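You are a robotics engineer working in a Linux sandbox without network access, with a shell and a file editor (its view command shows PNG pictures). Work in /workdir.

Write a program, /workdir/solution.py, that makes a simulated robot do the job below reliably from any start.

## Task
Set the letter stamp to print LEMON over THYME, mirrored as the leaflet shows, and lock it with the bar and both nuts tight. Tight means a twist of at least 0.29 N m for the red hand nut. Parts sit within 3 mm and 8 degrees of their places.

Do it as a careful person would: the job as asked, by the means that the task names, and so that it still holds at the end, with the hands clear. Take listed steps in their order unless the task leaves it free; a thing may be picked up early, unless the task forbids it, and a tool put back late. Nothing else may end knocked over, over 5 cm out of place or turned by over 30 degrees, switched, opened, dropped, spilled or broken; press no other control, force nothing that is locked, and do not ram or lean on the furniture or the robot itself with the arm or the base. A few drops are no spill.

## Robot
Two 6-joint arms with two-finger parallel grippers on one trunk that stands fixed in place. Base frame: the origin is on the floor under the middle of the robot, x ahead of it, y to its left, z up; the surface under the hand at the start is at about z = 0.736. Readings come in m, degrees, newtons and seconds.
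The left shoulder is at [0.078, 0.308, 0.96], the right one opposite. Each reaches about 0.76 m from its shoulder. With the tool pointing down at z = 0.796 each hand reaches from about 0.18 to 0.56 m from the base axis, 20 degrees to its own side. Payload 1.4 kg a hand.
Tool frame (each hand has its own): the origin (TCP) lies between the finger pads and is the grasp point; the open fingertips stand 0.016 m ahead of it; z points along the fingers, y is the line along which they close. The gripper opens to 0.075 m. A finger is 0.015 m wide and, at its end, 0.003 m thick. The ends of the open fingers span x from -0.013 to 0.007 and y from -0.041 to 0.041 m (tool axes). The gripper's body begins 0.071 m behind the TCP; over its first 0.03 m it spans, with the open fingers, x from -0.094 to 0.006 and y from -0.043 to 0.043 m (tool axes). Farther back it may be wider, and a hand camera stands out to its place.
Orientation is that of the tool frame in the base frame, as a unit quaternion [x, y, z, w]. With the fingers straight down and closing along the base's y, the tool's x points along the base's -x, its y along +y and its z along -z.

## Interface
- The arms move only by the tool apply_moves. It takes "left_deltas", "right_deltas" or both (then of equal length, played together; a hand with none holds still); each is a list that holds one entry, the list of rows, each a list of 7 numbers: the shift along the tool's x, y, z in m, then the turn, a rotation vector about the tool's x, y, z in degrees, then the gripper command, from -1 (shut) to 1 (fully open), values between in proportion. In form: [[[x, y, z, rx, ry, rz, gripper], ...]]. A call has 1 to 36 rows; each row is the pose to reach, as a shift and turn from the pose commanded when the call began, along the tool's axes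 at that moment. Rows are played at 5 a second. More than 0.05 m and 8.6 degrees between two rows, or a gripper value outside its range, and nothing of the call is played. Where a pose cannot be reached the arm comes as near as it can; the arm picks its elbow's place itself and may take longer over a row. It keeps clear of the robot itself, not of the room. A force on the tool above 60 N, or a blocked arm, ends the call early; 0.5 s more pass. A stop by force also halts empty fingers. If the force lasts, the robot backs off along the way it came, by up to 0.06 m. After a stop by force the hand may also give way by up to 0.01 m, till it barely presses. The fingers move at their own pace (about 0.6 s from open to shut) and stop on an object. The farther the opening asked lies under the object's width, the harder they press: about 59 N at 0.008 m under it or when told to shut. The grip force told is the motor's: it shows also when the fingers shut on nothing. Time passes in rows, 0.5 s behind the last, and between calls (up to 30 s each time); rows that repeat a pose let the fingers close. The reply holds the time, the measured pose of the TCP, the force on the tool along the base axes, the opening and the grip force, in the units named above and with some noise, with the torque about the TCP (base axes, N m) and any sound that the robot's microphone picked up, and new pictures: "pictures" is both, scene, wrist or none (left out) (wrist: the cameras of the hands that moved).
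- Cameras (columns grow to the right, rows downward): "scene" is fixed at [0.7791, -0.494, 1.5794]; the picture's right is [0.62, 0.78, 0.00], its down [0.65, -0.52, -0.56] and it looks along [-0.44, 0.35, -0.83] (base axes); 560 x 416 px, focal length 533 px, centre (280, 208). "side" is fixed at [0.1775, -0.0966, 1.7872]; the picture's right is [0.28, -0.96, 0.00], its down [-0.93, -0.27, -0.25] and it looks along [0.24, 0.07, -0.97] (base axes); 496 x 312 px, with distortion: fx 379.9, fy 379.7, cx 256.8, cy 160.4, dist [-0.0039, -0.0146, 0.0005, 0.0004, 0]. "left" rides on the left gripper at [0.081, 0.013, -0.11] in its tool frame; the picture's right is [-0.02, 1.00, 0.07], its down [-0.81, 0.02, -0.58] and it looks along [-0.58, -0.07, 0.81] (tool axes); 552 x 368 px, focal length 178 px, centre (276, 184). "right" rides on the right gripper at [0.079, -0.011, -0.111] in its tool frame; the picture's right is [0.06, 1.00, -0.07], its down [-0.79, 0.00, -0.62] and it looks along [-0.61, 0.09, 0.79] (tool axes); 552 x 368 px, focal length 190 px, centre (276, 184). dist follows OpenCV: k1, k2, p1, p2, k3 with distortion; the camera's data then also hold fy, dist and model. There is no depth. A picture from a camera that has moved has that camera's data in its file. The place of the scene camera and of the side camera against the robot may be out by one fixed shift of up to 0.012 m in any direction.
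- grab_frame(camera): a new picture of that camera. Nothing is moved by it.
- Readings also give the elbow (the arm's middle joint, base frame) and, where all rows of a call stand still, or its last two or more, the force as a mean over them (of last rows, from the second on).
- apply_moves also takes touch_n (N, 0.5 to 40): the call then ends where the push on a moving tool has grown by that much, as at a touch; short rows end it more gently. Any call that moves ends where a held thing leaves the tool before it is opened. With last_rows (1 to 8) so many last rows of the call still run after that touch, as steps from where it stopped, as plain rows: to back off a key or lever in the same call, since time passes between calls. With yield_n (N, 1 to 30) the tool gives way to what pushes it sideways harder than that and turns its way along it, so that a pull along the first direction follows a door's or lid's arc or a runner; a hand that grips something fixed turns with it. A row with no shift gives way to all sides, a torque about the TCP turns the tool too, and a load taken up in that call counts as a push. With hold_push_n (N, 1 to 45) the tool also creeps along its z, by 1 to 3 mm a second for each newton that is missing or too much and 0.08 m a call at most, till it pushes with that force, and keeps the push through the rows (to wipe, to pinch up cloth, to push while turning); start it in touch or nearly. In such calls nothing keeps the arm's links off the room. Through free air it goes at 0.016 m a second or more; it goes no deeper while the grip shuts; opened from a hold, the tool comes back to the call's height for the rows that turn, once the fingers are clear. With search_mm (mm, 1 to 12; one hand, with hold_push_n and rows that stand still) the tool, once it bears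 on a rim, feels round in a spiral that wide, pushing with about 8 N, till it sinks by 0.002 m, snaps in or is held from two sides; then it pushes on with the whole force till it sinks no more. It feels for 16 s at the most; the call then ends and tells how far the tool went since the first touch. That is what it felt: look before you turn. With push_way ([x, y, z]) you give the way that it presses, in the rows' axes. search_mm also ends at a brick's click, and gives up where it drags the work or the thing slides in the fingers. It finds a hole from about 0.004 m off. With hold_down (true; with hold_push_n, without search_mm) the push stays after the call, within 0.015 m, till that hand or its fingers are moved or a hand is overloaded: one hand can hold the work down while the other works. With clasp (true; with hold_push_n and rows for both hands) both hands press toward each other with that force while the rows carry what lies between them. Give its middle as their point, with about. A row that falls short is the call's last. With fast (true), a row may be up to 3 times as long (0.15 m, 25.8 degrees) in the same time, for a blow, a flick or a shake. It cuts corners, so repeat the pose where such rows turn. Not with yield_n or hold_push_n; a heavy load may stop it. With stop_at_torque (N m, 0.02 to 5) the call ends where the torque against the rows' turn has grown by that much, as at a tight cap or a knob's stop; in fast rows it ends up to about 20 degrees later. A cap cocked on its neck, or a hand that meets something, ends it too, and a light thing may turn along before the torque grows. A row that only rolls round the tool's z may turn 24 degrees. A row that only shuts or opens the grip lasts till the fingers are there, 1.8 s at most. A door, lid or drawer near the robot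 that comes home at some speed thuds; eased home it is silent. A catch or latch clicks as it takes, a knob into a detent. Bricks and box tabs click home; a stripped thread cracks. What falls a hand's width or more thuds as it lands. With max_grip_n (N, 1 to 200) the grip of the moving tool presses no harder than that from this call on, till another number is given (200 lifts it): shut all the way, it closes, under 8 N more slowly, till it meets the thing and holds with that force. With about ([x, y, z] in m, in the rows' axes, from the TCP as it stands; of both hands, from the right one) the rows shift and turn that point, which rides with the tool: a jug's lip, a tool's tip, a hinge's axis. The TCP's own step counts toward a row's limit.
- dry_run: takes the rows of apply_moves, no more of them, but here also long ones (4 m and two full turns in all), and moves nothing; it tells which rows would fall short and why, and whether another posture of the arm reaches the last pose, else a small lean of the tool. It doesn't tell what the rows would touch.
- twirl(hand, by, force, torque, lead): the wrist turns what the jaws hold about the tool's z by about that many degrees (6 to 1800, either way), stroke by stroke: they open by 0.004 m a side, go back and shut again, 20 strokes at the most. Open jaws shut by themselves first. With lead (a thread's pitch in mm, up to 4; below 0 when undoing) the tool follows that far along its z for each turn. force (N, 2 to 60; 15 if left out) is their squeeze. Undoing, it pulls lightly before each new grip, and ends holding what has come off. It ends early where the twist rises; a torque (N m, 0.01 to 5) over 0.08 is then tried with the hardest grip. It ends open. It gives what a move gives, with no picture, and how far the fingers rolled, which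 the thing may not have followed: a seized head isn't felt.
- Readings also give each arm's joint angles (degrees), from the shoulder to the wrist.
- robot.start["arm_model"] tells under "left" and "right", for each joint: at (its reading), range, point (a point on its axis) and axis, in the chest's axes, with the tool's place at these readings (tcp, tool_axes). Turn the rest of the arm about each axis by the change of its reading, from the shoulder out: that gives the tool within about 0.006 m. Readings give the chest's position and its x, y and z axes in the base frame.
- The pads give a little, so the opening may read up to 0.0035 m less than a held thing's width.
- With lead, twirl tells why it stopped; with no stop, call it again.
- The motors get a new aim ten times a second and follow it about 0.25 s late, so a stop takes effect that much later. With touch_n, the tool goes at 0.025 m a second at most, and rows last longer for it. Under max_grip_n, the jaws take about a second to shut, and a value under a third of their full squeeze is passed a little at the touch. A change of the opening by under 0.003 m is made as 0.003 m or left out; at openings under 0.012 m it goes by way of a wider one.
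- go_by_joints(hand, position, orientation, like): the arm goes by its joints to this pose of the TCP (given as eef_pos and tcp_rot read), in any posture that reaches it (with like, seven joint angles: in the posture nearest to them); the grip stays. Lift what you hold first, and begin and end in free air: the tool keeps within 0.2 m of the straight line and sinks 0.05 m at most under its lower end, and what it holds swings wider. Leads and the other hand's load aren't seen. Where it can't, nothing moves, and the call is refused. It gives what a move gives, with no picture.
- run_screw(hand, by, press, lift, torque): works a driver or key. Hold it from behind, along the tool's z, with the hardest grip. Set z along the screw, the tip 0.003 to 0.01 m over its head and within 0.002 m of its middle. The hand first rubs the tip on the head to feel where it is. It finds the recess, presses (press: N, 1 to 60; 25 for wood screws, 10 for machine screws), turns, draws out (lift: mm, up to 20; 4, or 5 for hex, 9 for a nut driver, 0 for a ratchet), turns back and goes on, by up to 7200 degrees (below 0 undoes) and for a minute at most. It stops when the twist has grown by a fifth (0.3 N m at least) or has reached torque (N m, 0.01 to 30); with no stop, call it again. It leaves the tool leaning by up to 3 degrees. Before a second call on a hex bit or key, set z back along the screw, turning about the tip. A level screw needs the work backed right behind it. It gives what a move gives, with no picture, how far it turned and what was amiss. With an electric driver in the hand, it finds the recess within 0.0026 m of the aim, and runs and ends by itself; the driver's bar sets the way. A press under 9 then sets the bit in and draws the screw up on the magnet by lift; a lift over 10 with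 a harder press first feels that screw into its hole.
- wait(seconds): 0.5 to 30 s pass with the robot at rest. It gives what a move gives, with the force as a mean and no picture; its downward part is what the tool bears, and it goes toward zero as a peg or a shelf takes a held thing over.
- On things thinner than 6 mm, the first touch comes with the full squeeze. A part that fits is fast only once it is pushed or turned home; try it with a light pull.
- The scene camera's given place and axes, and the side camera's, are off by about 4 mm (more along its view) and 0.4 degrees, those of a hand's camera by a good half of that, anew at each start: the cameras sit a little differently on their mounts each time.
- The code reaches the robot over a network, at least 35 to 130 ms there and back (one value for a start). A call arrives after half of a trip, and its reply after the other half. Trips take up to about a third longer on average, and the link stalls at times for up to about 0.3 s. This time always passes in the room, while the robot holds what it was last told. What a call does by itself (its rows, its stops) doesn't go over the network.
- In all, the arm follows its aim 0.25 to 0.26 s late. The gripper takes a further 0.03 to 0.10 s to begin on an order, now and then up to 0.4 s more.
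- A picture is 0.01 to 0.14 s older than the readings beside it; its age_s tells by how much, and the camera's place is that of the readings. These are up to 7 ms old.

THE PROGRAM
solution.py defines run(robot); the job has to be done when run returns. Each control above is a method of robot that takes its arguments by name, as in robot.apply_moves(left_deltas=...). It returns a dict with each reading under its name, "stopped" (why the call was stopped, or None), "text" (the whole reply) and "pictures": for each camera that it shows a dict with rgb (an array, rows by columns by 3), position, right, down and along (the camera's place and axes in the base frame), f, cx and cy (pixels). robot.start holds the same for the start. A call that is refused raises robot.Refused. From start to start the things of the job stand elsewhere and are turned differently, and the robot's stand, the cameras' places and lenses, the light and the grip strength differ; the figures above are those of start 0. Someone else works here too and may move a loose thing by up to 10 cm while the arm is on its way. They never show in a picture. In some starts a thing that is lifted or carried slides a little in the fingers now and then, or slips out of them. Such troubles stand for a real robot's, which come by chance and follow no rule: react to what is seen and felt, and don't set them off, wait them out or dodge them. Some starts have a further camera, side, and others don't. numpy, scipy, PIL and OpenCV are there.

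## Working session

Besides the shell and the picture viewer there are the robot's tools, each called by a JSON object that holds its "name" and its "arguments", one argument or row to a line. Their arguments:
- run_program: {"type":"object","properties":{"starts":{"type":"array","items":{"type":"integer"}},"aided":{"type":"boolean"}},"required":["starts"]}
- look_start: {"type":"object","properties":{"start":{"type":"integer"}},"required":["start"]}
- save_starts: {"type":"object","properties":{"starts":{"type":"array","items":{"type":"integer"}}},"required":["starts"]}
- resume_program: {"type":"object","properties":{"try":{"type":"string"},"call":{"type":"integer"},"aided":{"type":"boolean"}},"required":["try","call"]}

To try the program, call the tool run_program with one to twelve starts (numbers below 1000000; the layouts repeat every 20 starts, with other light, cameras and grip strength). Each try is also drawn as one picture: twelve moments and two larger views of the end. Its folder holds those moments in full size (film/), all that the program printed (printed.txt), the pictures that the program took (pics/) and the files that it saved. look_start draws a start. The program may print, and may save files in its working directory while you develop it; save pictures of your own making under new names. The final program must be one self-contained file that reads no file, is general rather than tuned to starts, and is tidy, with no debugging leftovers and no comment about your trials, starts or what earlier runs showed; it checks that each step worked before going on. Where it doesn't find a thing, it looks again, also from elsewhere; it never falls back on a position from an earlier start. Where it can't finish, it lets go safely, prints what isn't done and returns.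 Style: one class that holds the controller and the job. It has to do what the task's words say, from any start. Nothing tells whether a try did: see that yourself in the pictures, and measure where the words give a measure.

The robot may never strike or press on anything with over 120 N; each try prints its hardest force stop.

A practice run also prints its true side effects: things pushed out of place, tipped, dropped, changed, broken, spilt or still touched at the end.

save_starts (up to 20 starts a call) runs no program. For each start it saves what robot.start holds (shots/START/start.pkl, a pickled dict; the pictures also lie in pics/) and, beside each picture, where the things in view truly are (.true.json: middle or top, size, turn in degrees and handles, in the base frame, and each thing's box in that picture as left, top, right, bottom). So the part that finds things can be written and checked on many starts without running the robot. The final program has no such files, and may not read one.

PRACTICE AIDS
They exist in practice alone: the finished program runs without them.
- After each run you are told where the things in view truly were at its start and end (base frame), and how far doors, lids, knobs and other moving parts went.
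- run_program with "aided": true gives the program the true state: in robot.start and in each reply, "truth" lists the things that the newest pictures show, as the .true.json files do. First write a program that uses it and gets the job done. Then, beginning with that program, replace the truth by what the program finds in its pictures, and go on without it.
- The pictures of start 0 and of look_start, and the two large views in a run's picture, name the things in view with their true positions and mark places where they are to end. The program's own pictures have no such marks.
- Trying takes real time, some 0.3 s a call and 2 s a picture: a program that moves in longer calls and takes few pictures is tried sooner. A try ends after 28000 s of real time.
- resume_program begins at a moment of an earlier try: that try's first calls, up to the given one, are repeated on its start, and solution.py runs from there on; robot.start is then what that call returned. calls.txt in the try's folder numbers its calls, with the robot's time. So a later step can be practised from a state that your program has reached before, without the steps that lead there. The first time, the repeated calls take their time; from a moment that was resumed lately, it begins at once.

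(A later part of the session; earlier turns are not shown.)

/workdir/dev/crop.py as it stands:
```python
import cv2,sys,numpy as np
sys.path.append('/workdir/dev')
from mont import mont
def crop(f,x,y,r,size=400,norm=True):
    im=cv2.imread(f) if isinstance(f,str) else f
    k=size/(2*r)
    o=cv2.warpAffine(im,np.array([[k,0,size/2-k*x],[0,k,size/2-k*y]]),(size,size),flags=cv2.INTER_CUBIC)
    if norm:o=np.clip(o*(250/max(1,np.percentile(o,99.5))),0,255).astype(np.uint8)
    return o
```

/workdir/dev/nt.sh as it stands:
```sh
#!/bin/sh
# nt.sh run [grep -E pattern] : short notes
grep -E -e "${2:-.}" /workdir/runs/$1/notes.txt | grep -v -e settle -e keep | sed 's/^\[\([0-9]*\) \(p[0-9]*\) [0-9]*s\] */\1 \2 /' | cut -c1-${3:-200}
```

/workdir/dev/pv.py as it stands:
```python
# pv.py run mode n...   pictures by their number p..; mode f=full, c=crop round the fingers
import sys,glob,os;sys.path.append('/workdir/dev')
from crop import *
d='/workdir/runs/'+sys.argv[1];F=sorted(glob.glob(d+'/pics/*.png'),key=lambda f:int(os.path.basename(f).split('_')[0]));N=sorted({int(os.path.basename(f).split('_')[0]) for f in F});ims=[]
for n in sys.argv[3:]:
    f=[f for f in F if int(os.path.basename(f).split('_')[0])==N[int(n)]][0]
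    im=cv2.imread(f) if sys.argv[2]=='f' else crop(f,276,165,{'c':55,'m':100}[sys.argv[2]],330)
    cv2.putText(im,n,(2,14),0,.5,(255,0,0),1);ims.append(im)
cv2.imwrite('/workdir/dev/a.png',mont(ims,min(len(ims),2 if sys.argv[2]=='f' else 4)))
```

{"name": "resume_program", "arguments": {
  "try": "016_start0",
  "call": 87,
  "aided": true
}}

```text
start 0: the program ran to its end; ended at 393 s after 152 calls; force stops 0; side effects: ls type1 is still touched; picture: runs/019_start0/film.png
truly, at the start (base frame, m): letter stamp block middle [0.448, -0.168, 0.759], turned 13.0 degrees; letter l block middle [0.328, -0.05, 0.752], turned 63.0 degrees; letter e block middle [0.446, 0.005, 0.752], turned -38.0 degrees; letter m block middle [0.471, -0.073, 0.752], turned 161.0 degrees; letter o block middle [0.52, -0.031, 0.752], turned 110.0 degrees; letter n block middle [0.423, 0.264, 0.756], turned 131.0 degrees; letter t block middle [0.41, -0.036, 0.752], turned -160.0 degrees; letter h block middle [0.328, 0.016, 0.752], turned -36.0 degrees; letter y block middle [0.556, 0.106, 0.752], turned -44.0 degrees; letter m block middle [0.509, -0.432, 0.752], turned -114.0 degrees; letter e block middle [0.339, -0.328, 0.752], turned 88.0 degrees; brass lock bar middle [0.266, -0.101, 0.74], turned -86.0 degrees; red hand nut middle [0.418, 0.339, 0.742], turned 141.0 degrees; red hand nut middle [0.277, -0.267, 0.742], turned 25.0 degrees; short type mat middle [0.446, -0.315, 0.738], turned -90.0 degrees; letter r block middle [0.48, 0.185, 0.756], turned -88.0 degrees
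truly, at the end (base frame, m): letter stamp block middle [0.365, -0.113, 0.759], turned -31.0 degrees; letter l block middle [0.4, -0.116, 0.774], turned -31.0 degrees; letter e block middle [0.406, -0.101, 0.875], turned -31.0 degrees; letter m block middle [0.471, -0.073, 0.752], turned 161.0 degrees; letter o block middle [0.52, -0.031, 0.752], turned 110.0 degrees; letter n block middle [0.423, 0.264, 0.756], turned 131.0 degrees; letter t block middle [0.41, -0.036, 0.752], turned -160.0 degrees; letter h block middle [0.328, 0.016, 0.752], turned -36.0 degrees; letter y block middle [0.556, 0.106, 0.752], turned -44.0 degrees; letter m block middle [0.509, -0.432, 0.752], turned -114.0 degrees; letter e block middle [0.339, -0.328, 0.752], turned 88.0 degrees; brass lock bar middle [0.266, -0.101, 0.74], turned -86.0 degrees; red hand nut middle [0.418, 0.339, 0.742], turned 141.0 degrees; red hand nut middle [0.277, -0.267, 0.742], turned 25.0 degrees; short type mat middle [0.446, -0.315, 0.738], turned -90.0 degrees; letter a block middle [0.41, 0.135, 0.756], turned -95.0 degrees
~~^^^^
  File "solution.py", line 1460, in run
    StampSetter(robot).work()
    ~~~~~~~~~~~~~~~~~~~~~~~^^
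  File "solution.py", line 1455, in work
    self.persist(self.fit_part, seat)
    ~~~~~~~~~~~~^^^^^^^^^^^^^^^^^^^^^
  File "solution.py", line 1446, in persist
    self.recover()
    ~~~~~~~~~~~~^^
  File "solution.py", line 1435, in recover
    raise RuntimeError("held")
RuntimeError: held
```

```bash
cd /workdir && sh dev/nt.sh 019_start0 'SPY|SETB|FITT|Error'; sh dev/nt.sh 019_start0 ' load| stamp \[0' | awk '{printf "%s; ", $0}' | cut -c1-3000
```

```text
20 p10 SPY above est [2.7 -1.9 12.5] 2.5 true [-6.8, 3.0, 12.5] yaw 0 tilt 21 stamp [10.3 -1.1]
22 p11 SPY [7 4 -4] est [4.4 -3.1 7.1] 2.6 true [-4.5, 2.8, 6.5] yaw 1 tilt 21 stamp [10.3 -1.1]
24 p12 SPY [7 -9 -4] est [5 5.2 7.2] 1.6 true [-3.9, 1.9, 6.5] yaw -1 tilt 22 stamp [12.3 4.9]
26 p13 SPY [-9 -6 -6] est [-6.3 6.5 7.5] -1.6 true [-3.9, 2.4, 5.5] yaw -3 tilt 22 stamp [1.6 5.3]
28 p14 SPY [-6 -6 -9 0] est [-5.2 4.4 -1.3] 1.9 true [-0.3, 0.1, 0.5] yaw 0 tilt 1 stamp [2.9 4.7]
30 p15 SPY [-3 -3 -10 0 2.5] est [-4.9 4.1 -1.2] 6.5 true [-0.3, 0.1, 0.5] yaw 2 tilt 0 stamp [2.9 4.7]
32 p16 SPY [3 3 -10 0 -2.5] est [0.25 -0.83 -0.89] -0.3 true [1.1, -0.8, 0.5] yaw -1 tilt 0 stamp [6.1 1.6]
34 p17 SPY [0 0 -13 0] est [-2 0.75 -2.4] 10.5 true [0.4, 0.7, 0.5] yaw 2 tilt 0 stamp [6.4 0.7]
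35 p18 SPY RESULT [18 11] err [0 0] h -1.19 z -8.13 est [-2 0.75 -2.4] 10.5 true [0.4, 0.7, 0.5] yaw 2 tilt 0 stamp [6.4 0.7]
44 p22 SPY RESULT [18 11] err [3 3] h -1.87 z 2.43 est [3.9 6.7 4.7] 25 true [3.7, 3.5, 7.5] yaw -1 tilt 2 stamp [12.2 2.3]
53 p26 SPY RESULT [18 11] err [-3 3] h 1.32 z 1.43 est [-2.7 7.1 4] 22.3 true [-3.6, 2.7, 8.5] yaw 0 tilt 1 stamp [11.8 3.5]
62 p30 SPY RESULT [18 11] err [3 -3] h -0.11 z -7.45 est [2.6 -2.1 -1.9] 10.5 true [-0.1, -0.6, 0.5] yaw 1 tilt 1 stamp [12.5 -1.5]
72 p34 SPY RESULT [18 11] err [-3 -3] h -1.66 z -8.17 est [-4.1 -2.2 -2.4] 11.2 true [0.7, -0.1, 0.5] yaw 1 tilt 1 stamp [6.1 -1.9]
81 p38 SPY RESULT [18 11] err [0 0] h 1.49 z -7.48 est [-0.63 0.25 -1.9] 10.7 true [-0.3, -0.3, 0.5] yaw 2 tilt 1 stamp [8.8 1.3]
91 p42 SPY RESULT [18 11] err [0 -2] h -1.87 z -7.08 est [-2.7 -2 -1.6] 13.7 true [0.8, -0.2, 0.5] yaw 1 tilt 1 stamp [7.9 -2.3]
100 p46 SPY RESULT [18 11] err [-2 0] h 0.77 z -7.19 est [-4.5 -0.67 -1.7] 12.4 true [-0.2, -0.5, 0.5] yaw 1 tilt 2 stamp [6.2 0.34]
109 p50 SPY RESULT [18 11] err [0 0] h -0.9 z -7.09 est [-1.4 1.5 -1.6] 11.4 true [0.3, -1.1, 0.5] yaw 1 tilt 1 stamp [9.2 2.3]
115 p51 FITTED [L 33 17 24] true [-0.2, -0.3, 0.5] yaw 1 tilt 0
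132 p59 SPY above est [6.4 -3 13.2] 2.1 true [0.5, 2.4, 11.5] yaw -2 tilt 11 stamp [4.4 1.9]
134 p60 SPY [7 4 -4] est [6.6 -3.4 9.9] 9.3 true [1.5, 0.7, 9.5] yaw -2 tilt 11 stamp [4.4 1.9]
136 p61 SPY [7 -9 -4] est [5.2 -1.5 10.6] 8.4 true [1.5, 0.7, 9.5] yaw -2 tilt 13 stamp [4.4 1.9]
138 p62 SPY [-9 -6 -6] est [-3.4 3.7 10.6] 7.3 true [0.5, 0.7, 9.5] yaw -3 tilt 12 stamp [-2.3 7.2]
140 p63 SPY [-6 -6 -9 0] est [-12.6 3.5 5.1] 15.5 true [-7.1, -0.3, 8.5] yaw -1 tilt 17 stamp [-0.4 6]
142 p64 SPY [-3 -3 -10 0 2.5] est [-12.5 2.5 5.2] 15.2 true [-7.9, -0.8, 8.5] yaw 2 tilt 18 stamp [-0.4 6]
144 p65 SPY [3 3 -10 0 -2.5] est [-9.9 1.9 6] 7.8 true [-5.2, -1.5, 8.5] yaw -3 tilt 19 stamp [-0.4 6]
146 p66 SPY [0 0 -13 0] est [-13 2.9 4.6] 18 true [-5.2, -1.5, 8.5] yaw -1 tilt 19 stamp [-0.4 6]
147 p67 SPY RESULT [18 11] err [0 0] h -0.88 z 2.64 est [-13 2.9 4.6] 18 true [-5.2, -1.5, 8.5] yaw -1 tilt 19 stamp [-0.4 6]
152 p69 SETBACK the stamp was not in its place
    raise InterruptedError("the stamp was not in its place")
InterruptedError: the stamp was not in its place
    raise RuntimeError("held")
RuntimeError: held
10 p5 load [0.75] [0.07 0.27 0.18 0.13 -0.84 -0.13]; 12 p6 load [0.78] [0.07 -0.21 0.07 0.05 -0.38 -0.01]; 13 p7 stamp [0.86 0.86] 0.94 [0.97 -1.3 0.91 0.11 -0.01 0.3]; 15 p8 load [0.66] [-0.21 -0.01 0.08 0.03 -0.52 -0.05]; 16 p9 stamp [0.82 0.82] 0.89 [-1.8 0.93 -0.94 -0.06 -0 0.04]; 37 p19 stamp [0.84 0.84] 0.9 [-3.5 2.4 1.4 0.42 0.18 -2.1]; 39 p20 load [0.73] [0.18 0.42 0.07 0.09 -0.17 -0.06]; 40 p21 stamp [0.82 0.82] 0.88 [-0.25 -0.62 -0.47 -0.26 -0.05 0.23]; 46 p23 stamp [0.85 0.85] 0.91 [2.5 3.1 0.38 0.08 0.07 0.17]; 48 p24 load [0.42 0.43 0 0.36 0.17] [-0.06 -0.17 0.09 0.02 -0.21 -0.06]; 49 p25 stamp [0.84 0.84] 0.89 [-0.34 -0.49 -0.89 -0.21 -0.19 0.2]; 55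 p27 stamp [0.76 0.76] 0.9 [2.2 4.5 0.84 0.27 -0.18 0.48]; 57 p28 load [0.51 0.5 0.16 0.52 0.4] [0.06 -0.39 0.02 0.07 0.28 -0.03]; 58 p29 stamp [0.84 0.84] 0.89 [-1.3 -1.2 -1 -0.26 0.26 -0.07]; 64 p31 stamp [0.84 0.84] 0.9 [2.2 -0.62 1.3 0.38 0.02 -1.9]; 66 p32 load [0.61] [-0.1 0.38 0.14 0.02 -0.6 -0.07]; 67 p33 stamp [0.84 0.84] 0.88 [0.13 0.83 0.36 -0.09 -0.21 0.11]; 74 p35 stamp [0.85 0.85] 0.9 [-3.8 -0.84 -0.61 -0.07 0.2 -1.4]; 76 p36 load [0.67] [0.08 0.33 0.1 0.05 -0.4 -0.02]; 77 p37 stamp [0.82 0.82] 0.88 [-0.65 -0.77 -0.95 -0.15 0.12 0.12]; 83 p39 stamp [0.84 0.84] 0.9 [-1.4 1.1 0.97 0.05 0.01 -1.9]; 85 p40 load [0.72] [-0.04 1.3 0.07 -0.16 -0.22 0.03]; 86 p41 stamp [0.83 0.83] 0.88 [-0.29 -0.75 0.21 0.01 -0.31 0.16]; 93 p43 stamp [0.85 0.84] 0.9 [-2.1 -1.6 -0.23 0.21 0.09 -1.8]; 95 p44 load [0.63] [0.24 -0.7 0.09 -0.06 -0.09 0.01]; 96 p45 stamp [0.84 0.85] 0.88 [-0.81 -0.85 -0.17 -0.38 0.49 -0.02]; 102 p47 stamp [0.86 0.86] 0.89 [-4.1 0.13 -0.08 0.33 -0.36 -1.9]; 104 p48 load [0.64] [-0.2 1 0.07 -0.12 -0.19 0.02]; 105 p49 stamp [0.83 0.83] 0.88 [-0.66 -0.45 0.33 -0.07 -0.07 0.06]; 115 p51 stamp [0.85 0.85] 0.99 [-1 1.1 -0.61 -0.45 0.42 -1.8]; 123 p54 load [0.9] [-1.9 -0.26 -0.04 -0.05 0.04 0.07]; 125 p55 load [0.85] [-0.25 -0.14 0.04 0.02 -0.38 -0]; 126 p56 stamp [0.61 0.61] 0.91 [2.1 -0.89 0.69 0.75 -0.67 -0.11]; 128 p57 load [0.53 0.89] [-2.1 -0.47 -0.03 0.02 -13.9 -0.02]; 129 p58 stamp [0.53] 0.89 [-3 -0.1 -0.99 -0.58 0.4 0.24]; 149 p68 stamp [0.25] 0.73 [2.8 4.9 3.7 -0.59 0.72 0.74]; 152 p69 stamp [0.63 0.86] 0.96 [-10.3 4.2 0.76 0.01 -0.43 0.82]; 
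```

```bash
cd /workdir && for r in 005 006 007 008 009; do echo == $r; wc -l runs/${r}_start0/printed.txt; done; cat dev/e6.py | head -70; cut -c1-170 runs/009_start0/printed.txt | head -60
```

```text
== 005
39 runs/005_start0/printed.txt
== 006
74 runs/006_start0/printed.txt
== 007
26 runs/007_start0/printed.txt
== 008
26 runs/008_start0/printed.txt
== 009
32 runs/009_start0/printed.txt
import pickle
def run(robot):
    rng=np.random.default_rng(1)
    log=[dict(robot.start,tag='start')]
    def meas(o,h):
        T=shift(*o[h+'_eef_pos']);T[:3,:3]=Rotation.from_quat(o[h+'_tcp_rot']).as_matrix();return T
    cmd={h:meas(robot.start,h) for h in HANDS}
    def go(h,T,g=1.,tag='',pic=True,hold=1):
        q0,q1=inverse(h,cmd[h]),inverse(h,T)
        for n in range(1,35):
            k=np.arange(n+1)[:,None]/n
            P=forward(h,q0+(q1-q0)*k)
            P[:,2,3]=np.maximum(P[:,2,3],cmd[h][2,3]+(T[2,3]-cmd[h][2,3])*k[:,0])
            d=to_vector(inv(P[:-1])@P[1:])
            if norm(d[:,:3],axis=1).max()<.05 and norm(d[:,3:],axis=1).max()<18: break
        rows=[[*map(float,v),g] for v in to_vector(inv(cmd[h])@P[1:])]
        o=robot.apply_moves(**{h+'_deltas':[rows+rows[-1:]*hold]},fast=True,**({'pictures':'wrist'} if pic else {}))
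        cmd[h]=meas(o,h) if o['stopped'] else T
        if o['stopped']: print(o['stopped'])
        log.append(dict(o,tag=tag,hand=h,cmd=T))
    tr=robot.start['truth']
    S=np.array([t for t in tr if 'stamp block' in t['name']][0]['centre'])
    park={h:shift(.28,ARM_BASE[h][1]*1.4,.96)@DOWN for h in HANDS}
    def view(h,P,yaws,hgt,xmax,leans=(0,10,20,30)):
        r=heading(P-ARM_BASE[h])
        for back in np.arange(0,.4,.02):
          for lean in leans:
            for yaw in yaws:
                R=turn(2,r)@turn(1,-lean)@turn(2,yaw)@DOWN
                c=apply(R,[.082,0,-.11]); d=apply(R,[-np.sin(.3),0,np.cos(.3)])
                t=(c[2]+hgt)/-d[2]; p=P-(c+t*d); p[:2]-=back*np.array([np.cos(np.radians(r)),np.sin(np.radians(r))])
                T=shift(*p)@R
                if p[0]<xmax and apply(T,[.1,0,-.11])[0]>.17 and p[0]>.22 and within_limits(inverse(h,T)): return T
    try:
        for h in HANDS: go(h,park[h],tag='park')
        for c in robot.start['pictures']:
            if c not in HANDS: log.append(dict(robot.grab_frame(camera=c),tag='fixed'))
        for h in HANDS:
            sg=1 if h=='left' else -1
            for y in (.42,.27,.12):
                T=view(h,np.array([S[0]-.04,y*sg,.76]),[0],.14,S[0]+.05)
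                go(h,T,tag='survey')
            for yaw,hgt,ls in ((0,.12,(0,10,20)),(-50,.07,(0,10,20)),(-100,.07,(0,10,20)),(0,.08,(25,)),(50,.07,(0,10,20)),(100,.1,(0,10,20))):
                T=view(h,S,[yaw],hgt,S[0]+.07,ls)
                if T is not None: go(h,T,tag='stamp')
            th=[t for t in tr if 'mat' not in t['name'] and 'stamp' not in t['name'] and t['centre'][1]*sg>=0]
            for t in sorted(th,key=lambda t:abs(t['centre'][1])):
                P=np.array([*t['centre'][:2],S[2]+.008])
                T=view(h,P,[rng.uniform(-70,70),0,80,-80],rng.uniform(.055,.07),max(S[0]+.07,P[0]-.01))
                if T is not None: go(h,T,g=float(rng.choice([1,1,.2])),tag=t['name'])
            go(h,shift(z=.04)@cmd[h],pic=False,hold=0) if within_limits(inverse(h,shift(z=.04)@cmd[h])) else 0
            go(h,park[h],pic=False,hold=0)
    finally:
        pickle.dump(log,open('log.pkl','wb'))
2 dither8 right t 4.2 cmd [ 381.7 -181.1  825. ] err [0.1 0.8 0.1] [-0.1 -0.1 -0.1] F [1.4, -0.7, 0.7] 
3  right t 6.2 cmd [ 381.7 -181.1  785. ] err [-0.4  0.3  2.2] [-0.1  0.1 -0.3] F [-0.5, -0.1, 3.1] op 0.022 0.1 
4  right t 7.2 cmd [ 381.7 -181.1  785. ] err [-0.2  0.2  2.2] [-0.1  0.1 -0.3] F [-0.4, 0.5, 4.1] op 0.0044 58.6 
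    truth stamp block [0.448, -0.168, 0.759] 13.0 0 [0.736, 0.782] tcp [0.3815, -0.1809, 0.7872]
6 dither8 right t 11.6 cmd [ 381.7 -181.1  835. ] err [ 1.5  0.3 -1.7] [ 0.2 -0.3 -0.1] F [7.1, 3.3, -2.6] 
    truth stamp block [0.442, -0.175, 0.784] 7.0 18 [0.736, 0.832] tcp [0.3832, -0.1808, 0.8333]
    truth stamp block [0.432, -0.179, 0.759] 8.0 0 [0.736, 0.782] tcp [0.3652, -0.185, 0.8319]
11 dither8 right t 20.5 cmd [ 364.7 -186.3  823. ] err [-1.4  0.1 -0.1] [-0.1  0.3 -0. ] F [-0.8, -0.9, -1.5] 
12  right t 22.3 cmd [ 364.7 -186.3  783. ] err [-1.2  0.3  2.4] [-0.1  0.3 -0. ] F [-0.5, -0.3, 7.1] op 0.022 0.0 
13  right t 23.3 cmd [ 364.7 -186.3  783. ] err [0.2 1.  2.5] [ 0.1  0.  -0.1] F [-3.3, -1.8, 7.4] op 0.0044 58.8 
    truth stamp block [0.436, -0.177, 0.759] 8.0 0 [0.736, 0.782] tcp [0.3649, -0.1853, 0.7855]
15 dither8 right t 27.5 cmd [ 364.7 -186.3  833. ] err [-9.1 -2.4 -4.1] [-0.6  2.2 -0. ] F [0.0, 0.0, -5.3] 
    truth stamp block [0.424, -0.181, 0.797] 8.0 4 [0.769, 0.826] tcp [0.3556, -0.1887, 0.8289]
    truth stamp block [0.417, -0.183, 0.759] 8.0 0 [0.736, 0.782] tcp [0.3497, -0.188, 0.8341]
20 dither8 right t 38.0 cmd [ 349.7 -190.3  825. ] err [-0.2  0.   0. ] [-0.2 -0.  -0.1] F [-4.4, -2.8, 0.9] 
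21  right t 40.0 cmd [ 349.7 -190.3  785. ] err [-1.3 -0.4  1.3] [-0.2  0.2 -0.1] F [-2.9, -1.3, 2.2] op 0.0224 0.1 
22  right t 41.0 cmd [ 349.7 -190.3  785. ] err [-0.4 -0.4  1. ] [-0.2 -0.1 -0.1] F [3.5, 2.4, 2.7] op 0.0044 58.9 
    truth stamp block [0.417, -0.183, 0.759] 8.0 0 [0.736, 0.782] tcp [0.3493, -0.1907, 0.786]
24 dither8 right t 45.4 cmd [ 349.7 -190.3  835. ] err [-3.7  0.3 -1.7] [0.2 1.1 0. ] F [-2.3, -0.1, -3.2] 
    truth stamp block [0.411, -0.182, 0.802] 8.0 3 [0.774, 0.83] tcp [0.346, -0.19, 0.8333]
    truth stamp block [0.394, -0.188, 0.761] 9.0 3 [0.736, 0.786] tcp [0.3343, -0.1931, 0.8318]
29 dither8 right t 54.0 cmd [ 390.6 -170.6  817. ] err [-1.2 -0.6 -1.1] [-0.2  0.1 -0.1] F [4.4, 2.9, -1.2] 
30  right t 56.0 cmd [ 390.6 -170.6  777. ] err [ 0.1 -0.4  3. ] [-0.2 -0.  -0.2] F [-0.3, 0.1, 2.5] op 0.0584 0.1 
31  right t 57.6 cmd [ 390.6 -170.6  777. ] err [ 0.1 -0.2  2.9] [-0.1 -0.1 -0.2] F [-0.9, 0.2, 4.2] op 0.0472 58.9 
    truth stamp block [0.394, -0.188, 0.761] 9.0 3 [0.736, 0.786] tcp [0.3907, -0.1708, 0.7799]
33 dither8 right t 61.8 cmd [ 390.6 -170.6  827. ] err [-1.8  0.4 -3.3] [ 0.4  0.5 -0.1] F [6.2, 3.1, -3.7] 
    truth stamp block [0.392, -0.187, 0.804] 9.0 2 [0.778, 0.829] tcp [0.3888, -0.1702, 0.8237]
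    truth stamp block [0.373, -0.194, 0.761] 9.0 3 [0.736, 0.786] tcp [0.373, -0.1742, 0.824]
39  left t 74.0 cmd [390.  90. 900.] err [-6.4  9.5 -2.8] [2.4 1.8 1.3] F [-0.6, -0.8, 2.8] op 0.0752 0.1 
   >> ['t: 75.7', 'right_eef_pos: [0.2951, -0.2994, 0.9]', 'right_tcp_rot: [0.759, 0.651, -0.008, -0.006]', 'right_ft_force: [3.7, -0.8, 0.6]', 'right_torque: [-0.03, 0.0
   >> ['t: 77.6', 'right_eef_pos: [0.2968, -0.3012, 0.9001]', 'right_tcp_rot: [0.75, -0.662, -0.001, 0.003]', 'right_ft_force: [2.2, 0.4, 0.0]', 'right_torque: [-0.04, 0.
   >> ['t: 78.4', 'right_eef_pos: [0.2983, -0.3012, 0.9]', 'right_tcp_rot: [0.762, -0.647, -0.001, 0.004]', 'right_ft_force: [2.7, -0.4, 0.2]', 'right_torque: [-0.02, 0.0
```

```bash
cd /workdir && cat dev/e4.py; sed -n 28,74p runs/006_start0/printed.txt | cut -c1-150;  cut -c1-150 runs/007_start0/printed.txt; cut -c1-150 runs/008_start0/printed.txt | tail -14
```

```text
def run(robot):
    x=X(robot)
    try:
        h='right'
        print([k for k in robot.start if not k.startswith(('left','right'))])
        C=np.array([0.3828,-0.1804,0.792]); x.cmd[h]=pose(C,down(13)); x.g[h]=-1
        def st():
            o=x.last; n=x.truth('nut',C); s=x.truth('stamp block')
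            print('  t',o['t'],'q6',o[h+'_joint angles'][6],'tq',o[h+'_torque'],'op',o[h+'_opening'],'F',o[h+'_ft_force'],'nut',n['foot_top_z'],n['centre'],n['yaw'],'st',s['centre'][:2],s['yaw'],o['stopped'],[l for l in o['text'].split('\n') if 'sound' in l or 'heard' in l])
        x.go(h,g=0,hold=1,quiet=True); st()
        yaw=103
        for k in range(12):
            n=x.truth('nut',C); C=np.array(n['centre'])+[0.000,0.002,0.007]
            yaw=(n['yaw']+30-70)%60+70
            x.go(h,g=0.1,quiet=True)
            x.go(h,pose(C,down(yaw-90)),astep=20,fast=True,quiet=True)
            x.go(h,pose(C,down(yaw)),astep=20,fast=True,quiet=True)
            x.go(h,g=-1,quiet=True); st()
            x.go(h,pose(C,down(yaw-179)),astep=8.5,quiet=True); st()
    finally:
        x.save()
    truth bar [0.447, -0.168, 0.77] -167.0 0 [0.766, 0.774] tcp [0.495, -0.1537, 0.7814]
18  right t 44.8 cmd [ 495.  -153.7  781.4] err [ 0.2 -0.3  1. ] [0. 0. 0.] F [-11.9, -3.9, 2.2] op 0.0144 59.0 
19  right t 46.6 cmd [ 495.  -153.7  781.4] err [0.3 0.1 1.5] [-0.1 -0.1  0. ] F [11.2, 2.9, 2.7] op 0.0304 0.1 
    truth bar [0.448, -0.168, 0.77] -167.0 0 [0.766, 0.773] tcp [0.4953, -0.1536, 0.7829]
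20  right t 47.6 cmd [ 494. -154.  837.] err [ 6.2  3.6 -3.5] [ 0.3 -1.2  0.1] F [-2.5, -2.0, -0.8] op 0.0304 0.1 
    truth bar [0.448, -0.168, 0.77] -167.0 0 [0.766, 0.773] tcp [0.5002, -0.1504, 0.8335]
    truth stamp block [0.447, -0.168, 0.759] 13.0 0 [0.736, 0.782] tcp [0.5002, -0.1504, 0.8335]
21  right t 50.0 cmd [ 277. -267.  800.] err [-4.2  0.1  0.8] [-0.5  1.4 -1. ] F [3.2, 0.9, -2.9] op 0.0452 0.1 
22 dither8 right t 52.5 cmd [ 277. -267.  800.] err [-1.5 -0.1  0. ] [-0.2  0.2  0.1] F [-1.2, -1.3, -0.5] 
23  right t 55.5 cmd [ 277. -267.  751.] err [-1.  -0.2  1.6] [-0.2  0.4 -0. ] F [-0.7, 0.8, 4.8] op 0.0456 0.5 
24  right t 57.1 cmd [ 277. -267.  751.] err [-0.2 -0.6  1.8] [-0.2  0.3 -0.2] F [3.9, 2.0, 2.7] op 0.0224 59.3 
    truth nut [0.278, -0.268, 0.742] 25.0 0 [0.736, 0.748] tcp [0.2768, -0.2676, 0.7528]
25  right t 58.9 cmd [ 277. -267.  830.] err [ 2.7  0.5 -1.9] [-0.1 -0.6 -0. ] F [1.1, -0.6, -3.8] op 0.0224 59.6 
    truth nut [0.28, -0.268, 0.818] 25.0 1 [0.812, 0.824] tcp [0.2797, -0.2665, 0.8281]
26  right t 60.5 cmd [ 382.7 -183.1  828. ] err [ 3.7 -0.8  0.3] [ 0.4 -1.2  1. ] F [-4.5, -2.6, 0.6] op 0.0224 59.1 
27 dither8 right t 62.9 cmd [ 382.7 -183.1  806. ] err [ 0.9 -0.  -0.4] [-0.   0.1 -0.1] F [0.5, 1.1, 0.2] 
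    truth nut [0.384, -0.186, 0.795] 13.0 0 [0.789, 0.801] tcp [0.3836, -0.1831, 0.8056]
28 dither8 right t 65.3 cmd [ 381.8 -181.   806. ] err [-0.2 -0.7 -1.3] [-0.2  0.3 -0. ] F [-3.7, -1.8, -0.5] 
    truth nut [0.382, -0.184, 0.794] 13.0 0 [0.788, 0.8] tcp [0.3816, -0.1817, 0.8047]
29 dither8 right t 67.8 cmd [ 382.3 -180.4  806. ] err [ 0.1 -0.8 -1. ] [-0.2  0.1 -0.3] F [6.4, 3.0, -1.2] 
    truth nut [0.382, -0.183, 0.794] 13.0 1 [0.788, 0.8] tcp [0.3824, -0.1812, 0.805]
30 wig right t 70.8 cmd [ 382.8 -180.4  800. ] err [0.4 0.2 0.2] [-0.2 -0.1 -0.1] F [2.3, -0.3, 1.9] 
    truth nut [0.384, -0.183, 0.79] 13.0 1 [0.784, 0.796] tcp [0.3832, -0.1802, 0.8002]
31 wig right t 73.8 cmd [ 382.8 -180.4  797. ] err [-1.2 -0.9 -0.1] [-0.3  0.3 -0.1] F [0.2, -0.7, 1.3] 
    truth nut [0.382, -0.184, 0.787] 13.0 1 [0.781, 0.793] tcp [0.3816, -0.1813, 0.7969]
32 wig right t 76.8 cmd [ 382.8 -180.4  794. ] err [-0.4  0.2  0.8] [-0.1  0.2 -0.1] F [6.2, 2.2, 3.7] 
    truth nut [0.383, -0.183, 0.785] 13.0 0 [0.779, 0.791] tcp [0.3824, -0.1802, 0.7948]
33 wig right t 79.8 cmd [ 382.8 -180.4  792. ] err [-1.4 -0.4  2.3] [-0.2  0.6 -0.1] F [-0.6, 0.6, 4.8] 
    truth nut [0.382, -0.183, 0.785] 13.0 0 [0.779, 0.791] tcp [0.3814, -0.1808, 0.7943]
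   >> ['t: 109.1', 'right_eef_pos: [0.3918, -0.1772, 0.7911]', 'right_tcp_rot: [0.787, 0.617, 0.005, -0.007]', 'right_ft_force: [-5.1, -0.3, -0.6]', '
    truth nut [0.392, -0.178, 0.784] -75.0 0 [0.778, 0.79] tcp [0.3918, -0.1772, 0.7911]
    truth stamp block [0.457, -0.164, 0.759] 12.0 0 [0.736, 0.782] tcp [0.3918, -0.1772, 0.7911]
   >> ['t: 133.5', 'right_eef_pos: [0.3943, -0.1814, 0.7922]', 'right_tcp_rot: [0.792, 0.611, 0.005, -0.009]', 'right_ft_force: [-0.7, 0.5, -0.5]', 'r
    truth nut [0.395, -0.181, 0.784] -75.0 0 [0.778, 0.79] tcp [0.3943, -0.1814, 0.7922]
    truth stamp block [0.46, -0.166, 0.759] 13.0 0 [0.736, 0.782] tcp [0.3943, -0.1814, 0.7922]
   >> ['t: 156.9', 'right_eef_pos: [0.3952, -0.1866, 0.7913]', 'right_tcp_rot: [0.799, 0.601, 0.012, -0.018]', 'right_ft_force: [3.8, 2.1, 0.4]', 'rig
    truth nut [0.397, -0.183, 0.784] -75.0 0 [0.778, 0.79] tcp [0.3952, -0.1866, 0.7913]
    truth stamp block [0.461, -0.167, 0.759] 14.0 0 [0.736, 0.782] tcp [0.3952, -0.1866, 0.7913]
   >> ['t: 180.4', 'right_eef_pos: [0.397, -0.1886, 0.791]', 'right_tcp_rot: [0.803, 0.596, 0.016, -0.026]', 'right_ft_force: [-3.4, 1.1, 0.2]', 'righ
    truth nut [0.398, -0.186, 0.784] -75.0 0 [0.778, 0.79] tcp [0.397, -0.1886, 0.791]
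    truth stamp block [0.463, -0.169, 0.759] 15.0 0 [0.736, 0.782] tcp [0.397, -0.1886, 0.791]
   >> ['t: 205.8', 'right_eef_pos: [0.3962, -0.1877, 0.7914]', 'right_tcp_rot: [0.721, 0.692, 0.021, -0.024]', 'right_ft_force: [5.9, 0.5, 0.4]', 'rig
    truth nut [0.397, -0.192, 0.784] -76.0 0 [0.778, 0.79] tcp [0.3962, -0.1877, 0.7914]
    truth stamp block [0.461, -0.173, 0.759] 16.0 0 [0.736, 0.782] tcp [0.3962, -0.1877, 0.7914]
   >> ['t: 231.6', 'right_eef_pos: [0.3983, -0.1891, 0.7916]', 'right_tcp_rot: [0.805, 0.592, 0.021, -0.028]', 'right_ft_force: [-1.2, 0.5, 0.2]', 'ri
    truth nut [0.397, -0.193, 0.784] -76.0 0 [0.778, 0.79] tcp [0.3983, -0.1891, 0.7916]
    truth stamp block [0.461, -0.174, 0.759] 16.0 0 [0.736, 0.782] tcp [0.3983, -0.1891, 0.7916]
['stopped', 'text', 't', 'chest position', 'chest axes', 'truth', 'pictures', 'arm_model']
  t 81.8 q6 6.6 tq [-0.01, 0.03, 0.0] op 0.0372 F [0.0, -1.3, 0.1] nut [0.779, 0.791] [0.382, -0.183, 0.785] 13.0 st [0.447, -0.168] 13.0 None []
  t 85.2 q6 -74.9 tq [0.0, -0.12, -0.05] op 0.0224 F [2.4, 1.1, 1.1] nut [0.779, 0.791] [0.38, -0.183, 0.785] 13.0 st [0.445, -0.168] 13.0 None []
  t 90.3 q6 87.2 tq [-0.11, -0.02, 0.06] op 0.0224 F [3.7, 2.3, 2.6] nut [0.781, 0.795] [0.382, -0.18, 0.788] -163.0 st [0.451, -0.169] 10.0 None []
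  t 94.3 q6 -78.2 tq [0.01, 0.05, -0.07] op 0.0224 F [4.9, 2.7, -1.5] nut [0.782, 0.794] [0.379, -0.18, 0.788] 17.0 st [0.45, -0.168] 10.0 None []
  t 99.3 q6 83.4 tq [-0.08, 0.01, 0.03] op 0.0224 F [4.8, 1.8, -1.6] nut [0.781, 0.795] [0.378, -0.182, 0.788] -159.0 st [0.45, -0.169] 10.0 None []
  t 103.3 q6 -82.5 tq [-0.03, 0.04, -0.06] op 0.0224 F [4.7, 0.7, -2.1] nut [0.782, 0.794] [0.377, -0.182, 0.788] 21.0 st [0.449, -0.164] 7.0 None []
  t 108.3 q6 79.6 tq [0.02, 0.07, 0.06] op 0.0224 F [5.7, 1.8, -2.7] nut [0.781, 0.795] [0.374, -0.182, 0.788] -155.0 st [0.452, -0.171] 12.0 None []
  t 112.4 q6 -85.7 tq [-0.02, -0.01, -0.07] op 0.0224 F [4.8, 2.7, -2.1] nut [0.781, 0.794] [0.37, -0.183, 0.787] 25.0 st [0.453, -0.168] 10.0 None []
  t 117.4 q6 75.7 tq [0.0, 0.07, 0.06] op 0.0224 F [5.5, 2.8, -3.0] nut [0.782, 0.796] [0.371, -0.184, 0.789] -151.0 st [0.461, -0.168] 11.0 None []
  t 121.4 q6 -90.0 tq [0.02, 0.04, -0.08] op 0.0224 F [3.8, 1.6, -2.7] nut [0.782, 0.794] [0.368, -0.184, 0.788] 29.0 st [0.461, -0.168] 11.0 None []
  t 126.4 q6 71.5 tq [0.01, 0.08, 0.02] op 0.0224 F [5.5, 2.2, -3.3] nut [0.782, 0.796] [0.369, -0.185, 0.789] -147.0 st [0.461, -0.168] 11.0 None []
  t 130.6 q6 -93.8 tq [-0.02, 0.07, -0.03] op 0.0224 F [3.2, 2.1, -2.6] nut [0.782, 0.794] [0.366, -0.184, 0.788] 33.0 st [0.461, -0.168] 11.0 None []
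  t 135.6 q6 67.7 tq [-0.01, 0.08, 0.04] op 0.0224 F [5.7, 2.1, -1.3] nut [0.783, 0.796] [0.367, -0.187, 0.789] -143.0 st [0.461, -0.168] 11.0 None []
  t 140.0 q6 -98.2 tq [-0.04, 0.08, -0.07] op 0.0224 F [4.1, 1.5, -3.1] nut [0.782, 0.795] [0.364, -0.187, 0.788] 37.0 st [0.461, -0.168] 11.0 None []
  t 145.0 q6 63.7 tq [0.01, 0.06, 0.03] op 0.0224 F [5.8, 1.2, -3.0] nut [0.783, 0.797] [0.365, -0.189, 0.79] -139.0 st [0.461, -0.168] 11.0 None []
  t 148.5 q6 -44.4 tq [-0.05, 0.01, -0.06] op 0.0224 F [6.8, 3.2, -2.7] nut [0.783, 0.796] [0.364, -0.188, 0.79] -19.0 st [0.461, -0.168] 11.0 None []
  t 153.5 q6 116.2 tq [-0.06, 0.07, 0.09] op 0.0224 F [5.6, 0.6, -2.8] nut [0.783, 0.797] [0.363, -0.194, 0.79] 167.0 st [0.461, -0.168] 11.0 None []
  t 157.5 q6 -54.3 tq [-0.09, 0.06, -0.07] op 0.0224 F [5.4, 3.2, -3.2] nut [0.784, 0.796] [0.364, -0.197, 0.79] -10.0 st [0.461, -0.168] 11.0 None []
  t 162.5 q6 108.4 tq [-0.03, 0.04, 0.04] op 0.0224 F [5.7, -0.5, -2.4] nut [0.783, 0.797] [0.36, -0.2, 0.79] 174.0 st [0.461, -0.168] 11.0 None []
  t 166.5 q6 -61.5 tq [-0.06, 0.04, -0.05] op 0.0224 F [4.5, 2.7, -2.0] nut [0.784, 0.797] [0.36, -0.203, 0.79] -3.0 st [0.461, -0.168] 11.0 None []
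  t 171.6 q6 100.3 tq [-0.05, 0.08, 0.06] op 0.0224 F [5.0, 0.9, -2.5] nut [0.783, 0.797] [0.357, -0.205, 0.79] -179.0 st [0.461, -0.168] 11.0 None []
  t 175.6 q6 -68.5 tq [-0.04, 0.06, -0.04] op 0.0224 F [5.1, 2.3, -2.5] nut [0.784, 0.796] [0.357, -0.208, 0.79] 4.0 st [0.461, -0.168] 11.0 None []
  t 180.6 q6 92.4 tq [-0.03, 0.07, 0.08] op 0.0224 F [5.2, 1.0, -2.1] nut [0.785, 0.798] [0.354, -0.209, 0.791] -172.0 st [0.461, -0.168] 11.0 None []
  t 184.7 q6 -76.0 tq [-0.06, 0.03, -0.08] op 0.0224 F [5.6, 2.1, -1.7] nut [0.785, 0.798] [0.354, -0.212, 0.792] 11.0 st [0.461, -0.168] 11.0 None []
  t 189.7 q6 84.6 tq [-0.02, 0.04, 0.06] op 0.0224 F [4.4, 1.3, -2.2] nut [0.784, 0.798] [0.352, -0.213, 0.791] -165.0 st [0.461, -0.168] 11.0 None []
  t 135.0 q6 -117.1 tq [-0.01, 0.07, -0.03] op 0.0 F [4.7, 2.4, -2.2] nut [0.778, 0.79] [0.399, -0.115, 0.784] -24.0 st [0.457, -0.149] -30.0 None []
  t 140.0 q6 47.0 tq [0.04, 0.05, 0.03] op 0.0 F [6.5, 1.7, -2.8] nut [0.778, 0.79] [0.399, -0.115, 0.784] -24.0 st [0.457, -0.149] -30.0 None []
  t 145.7 q6 -117.1 tq [0.01, 0.07, -0.04] op 0.0 F [5.4, 1.7, -2.6] nut [0.778, 0.79] [0.399, -0.115, 0.784] -24.0 st [0.457, -0.149] -30.0 None []
  t 150.7 q6 47.1 tq [-0.02, 0.09, 0.04] op 0.0 F [6.5, 0.7, -1.8] nut [0.778, 0.79] [0.399, -0.115, 0.784] -24.0 st [0.457, -0.149] -30.0 None []
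  t 155.9 q6 -117.2 tq [0.02, 0.05, -0.05] op 0.0 F [1.1, 1.6, -3.6] nut [0.778, 0.79] [0.399, -0.115, 0.784] -24.0 st [0.457, -0.149] -30.0 None []
  t 161.1 q6 47.1 tq [0.0, 0.05, 0.04] op 0.0 F [5.5, 1.9, -2.3] nut [0.778, 0.79] [0.399, -0.115, 0.784] -24.0 st [0.457, -0.149] -30.0 None []
  t 166.3 q6 -117.1 tq [0.01, 0.08, -0.06] op 0.0 F [0.5, 0.4, -1.3] nut [0.778, 0.79] [0.399, -0.115, 0.784] -24.0 st [0.457, -0.149] -30.0 None []
  t 171.3 q6 47.2 tq [0.0, 0.06, 0.03] op 0.0 F [6.5, 1.3, -3.2] nut [0.778, 0.79] [0.399, -0.115, 0.784] -24.0 st [0.457, -0.149] -30.0 None []
  t 177.2 q6 -117.2 tq [0.02, 0.06, -0.09] op 0.0 F [0.1, 0.0, -2.6] nut [0.778, 0.79] [0.399, -0.115, 0.784] -24.0 st [0.457, -0.149] -30.0 None []
  t 182.3 q6 47.2 tq [0.02, 0.06, 0.07] op 0.0 F [6.4, 1.5, -1.4] nut [0.778, 0.79] [0.399, -0.115, 0.784] -24.0 st [0.457, -0.149] -30.0 None []
  t 187.4 q6 -117.1 tq [0.0, 0.06, -0.06] op 0.0 F [-0.5, 0.9, -1.6] nut [0.778, 0.79] [0.399, -0.115, 0.784] -24.0 st [0.457, -0.149] -30.0 None []
  t 192.5 q6 47.2 tq [0.01, 0.03, 0.0] op 0.0 F [6.0, 1.0, -2.4] nut [0.778, 0.79] [0.399, -0.115, 0.784] -24.0 st [0.457, -0.149] -30.0 None []
  t 197.8 q6 -116.9 tq [-0.03, 0.05, -0.02] op 0.0 F [5.4, 2.2, -2.6] nut [0.778, 0.79] [0.399, -0.115, 0.784] -24.0 st [0.457, -0.149] -30.0 None []
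  t 202.8 q6 47.1 tq [0.0, 0.07, 0.01] op 0.0 F [5.8, 1.1, -2.5] nut [0.778, 0.79] [0.399, -0.115, 0.784] -24.0 st [0.457, -0.149] -30.0 None []
```

```bash
cd /workdir && sed -n 8,30p dev/e5.py | cut -c1-200; head -12 runs/008_start0/printed.txt | cut -c1-170; python - <<'E'
import pickle,numpy as np
E
python dev/pv.py 006_start0 m -1 2>&1 | tail -1; ls runs/006_start0/pics | tail -5; ls runs/008_start0
```

```text
        for v,dy,pitch,g in (([-0.067,0,0.785],0,0,-.4),([-0.067,0,0.783],0,25,-.4),([-0.067,0,0.785],90,0,-.4),([0,0.0156,0.777],90,0,.55)):
            C,yaw=at(v)
            x.go(h,pose(C+[0,0,.04],down(yaw+dy,pitch)),g=g,quiet=True)
            x.dither(h,A,8)
            x.go(h,pose(C,down(yaw+dy,pitch)),step=.008,hold=1,pictures='both')
            x.go(h,g=-1); x.show('stamp block')
            x.go(h,pose(C+[0,0,.05],down(yaw+dy,pitch)),step=.01,quiet=True)
            x.dither(h,A,8,pictures='both'); x.show('stamp block')
            x.go(h,pose(C+[-0.02,-0.005,0],down(yaw+dy,pitch)),step=.008,hold=1,quiet=True)
            x.go(h,g=g,quiet=True)
            x.go(h,pose(C+[-0.02,-0.005,.05],down(yaw+dy,pitch)),quiet=True); x.show('stamp block')
        x.go(h,pose([0.38,0.02,0.90],down(0)),g=-.6,quiet=True)
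        l='left'
        x.go(l,pose([0.38,0.12,0.95],down(-80,30)),quiet=True,pictures='both')
        x.go(l,pose([0.39,0.09,0.90],down(-85,45)),pictures='both')
        o=robot.go_by_joints(hand='right',position=[0.3,-0.3,0.9],orientation=list(Rot.from_matrix(down(-100)).as_quat())); x.extra(o)
        o=robot.go_by_joints(hand='right',position=[0.3,-0.3,0.9],orientation=list(Rot.from_matrix(down(100)).as_quat())); x.extra(o)
        o=robot.go_by_joints(hand='right',position=[0.3,-0.3,0.9],orientation=list(Rot.from_matrix(down(100)).as_quat())); x.extra(o)
    finally:
        x.save()
['stopped', 'text', 't', 'chest position', 'chest axes', 'truth', 'pictures', 'arm_model']
  t 81.8 q6 6.6 tq [-0.01, 0.03, 0.0] op 0.0372 F [0.0, -1.3, 0.1] nut [0.779, 0.791] [0.382, -0.183, 0.785] 13.0 st [0.447, -0.168] 13.0 None []
  t 86.7 q6 -74.9 tq [0.0, -0.13, -0.06] op 0.0224 F [5.8, 2.4, 0.7] nut [0.779, 0.791] [0.38, -0.181, 0.785] 13.0 st [0.445, -0.167] 13.0 None []
  t 91.8 q6 87.3 tq [0.15, -0.22, 0.14] op 0.0224 F [6.5, 2.5, 0.3] nut [0.779, 0.791] [0.389, -0.183, 0.785] -164.0 st [0.455, -0.188] -4.0 None []
  t 97.5 q6 -78.5 tq [-0.1, 0.07, -0.11] op 0.0224 F [5.5, 2.3, -1.0] nut [0.778, 0.79] [0.386, -0.181, 0.784] -165.0 st [0.453, -0.186] -5.0 None []
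  t 102.6 q6 83.5 tq [0.12, -0.45, 0.07] op 0.0224 F [5.2, 1.7, -0.2] nut [0.778, 0.79] [0.397, -0.185, 0.784] 20.0 st [0.464, -0.19] -4.0 None []
  t 108.2 q6 -83.1 tq [0.0, 0.15, -0.11] op 0.0196 F [5.6, 2.4, -0.6] nut [0.778, 0.79] [0.388, -0.165, 0.784] 5.0 st [0.454, -0.176] -10.0 None []
  t 109.9 q6 -60.4 tq [-0.03, -0.01, -0.11] op 0.0 F [-1.8, -0.5, 0.6] nut [0.778, 0.79] [0.399, -0.115, 0.784] -24.0 st [0.457, -0.149] -30.0 stopped in row 4 (right han
  t 114.4 q6 -117.2 tq [0.0, 0.07, -0.05] op 0.0 F [1.5, 1.6, -1.3] nut [0.778, 0.79] [0.399, -0.115, 0.784] -24.0 st [0.457, -0.149] -30.0 None []
  t 119.4 q6 47.1 tq [-0.02, 0.08, 0.01] op 0.0 F [7.2, 1.4, -3.3] nut [0.778, 0.79] [0.399, -0.115, 0.784] -24.0 st [0.457, -0.149] -30.0 None []
  t 124.7 q6 -117.2 tq [0.0, 0.08, -0.07] op 0.0 F [4.6, 2.7, -1.7] nut [0.778, 0.79] [0.399, -0.115, 0.784] -24.0 st [0.457, -0.149] -30.0 None []
  t 129.7 q6 47.2 tq [-0.01, 0.06, 0.05] op 0.0 F [6.1, 0.7, -1.9] nut [0.778, 0.79] [0.399, -0.115, 0.784] -24.0 st [0.457, -0.149] -30.0 None []
054_right.png
057_right.json
057_right.png
060_right.json
060_right.png
calls.txt
film
film.png
log.pkl
printed.txt
solution.py
```

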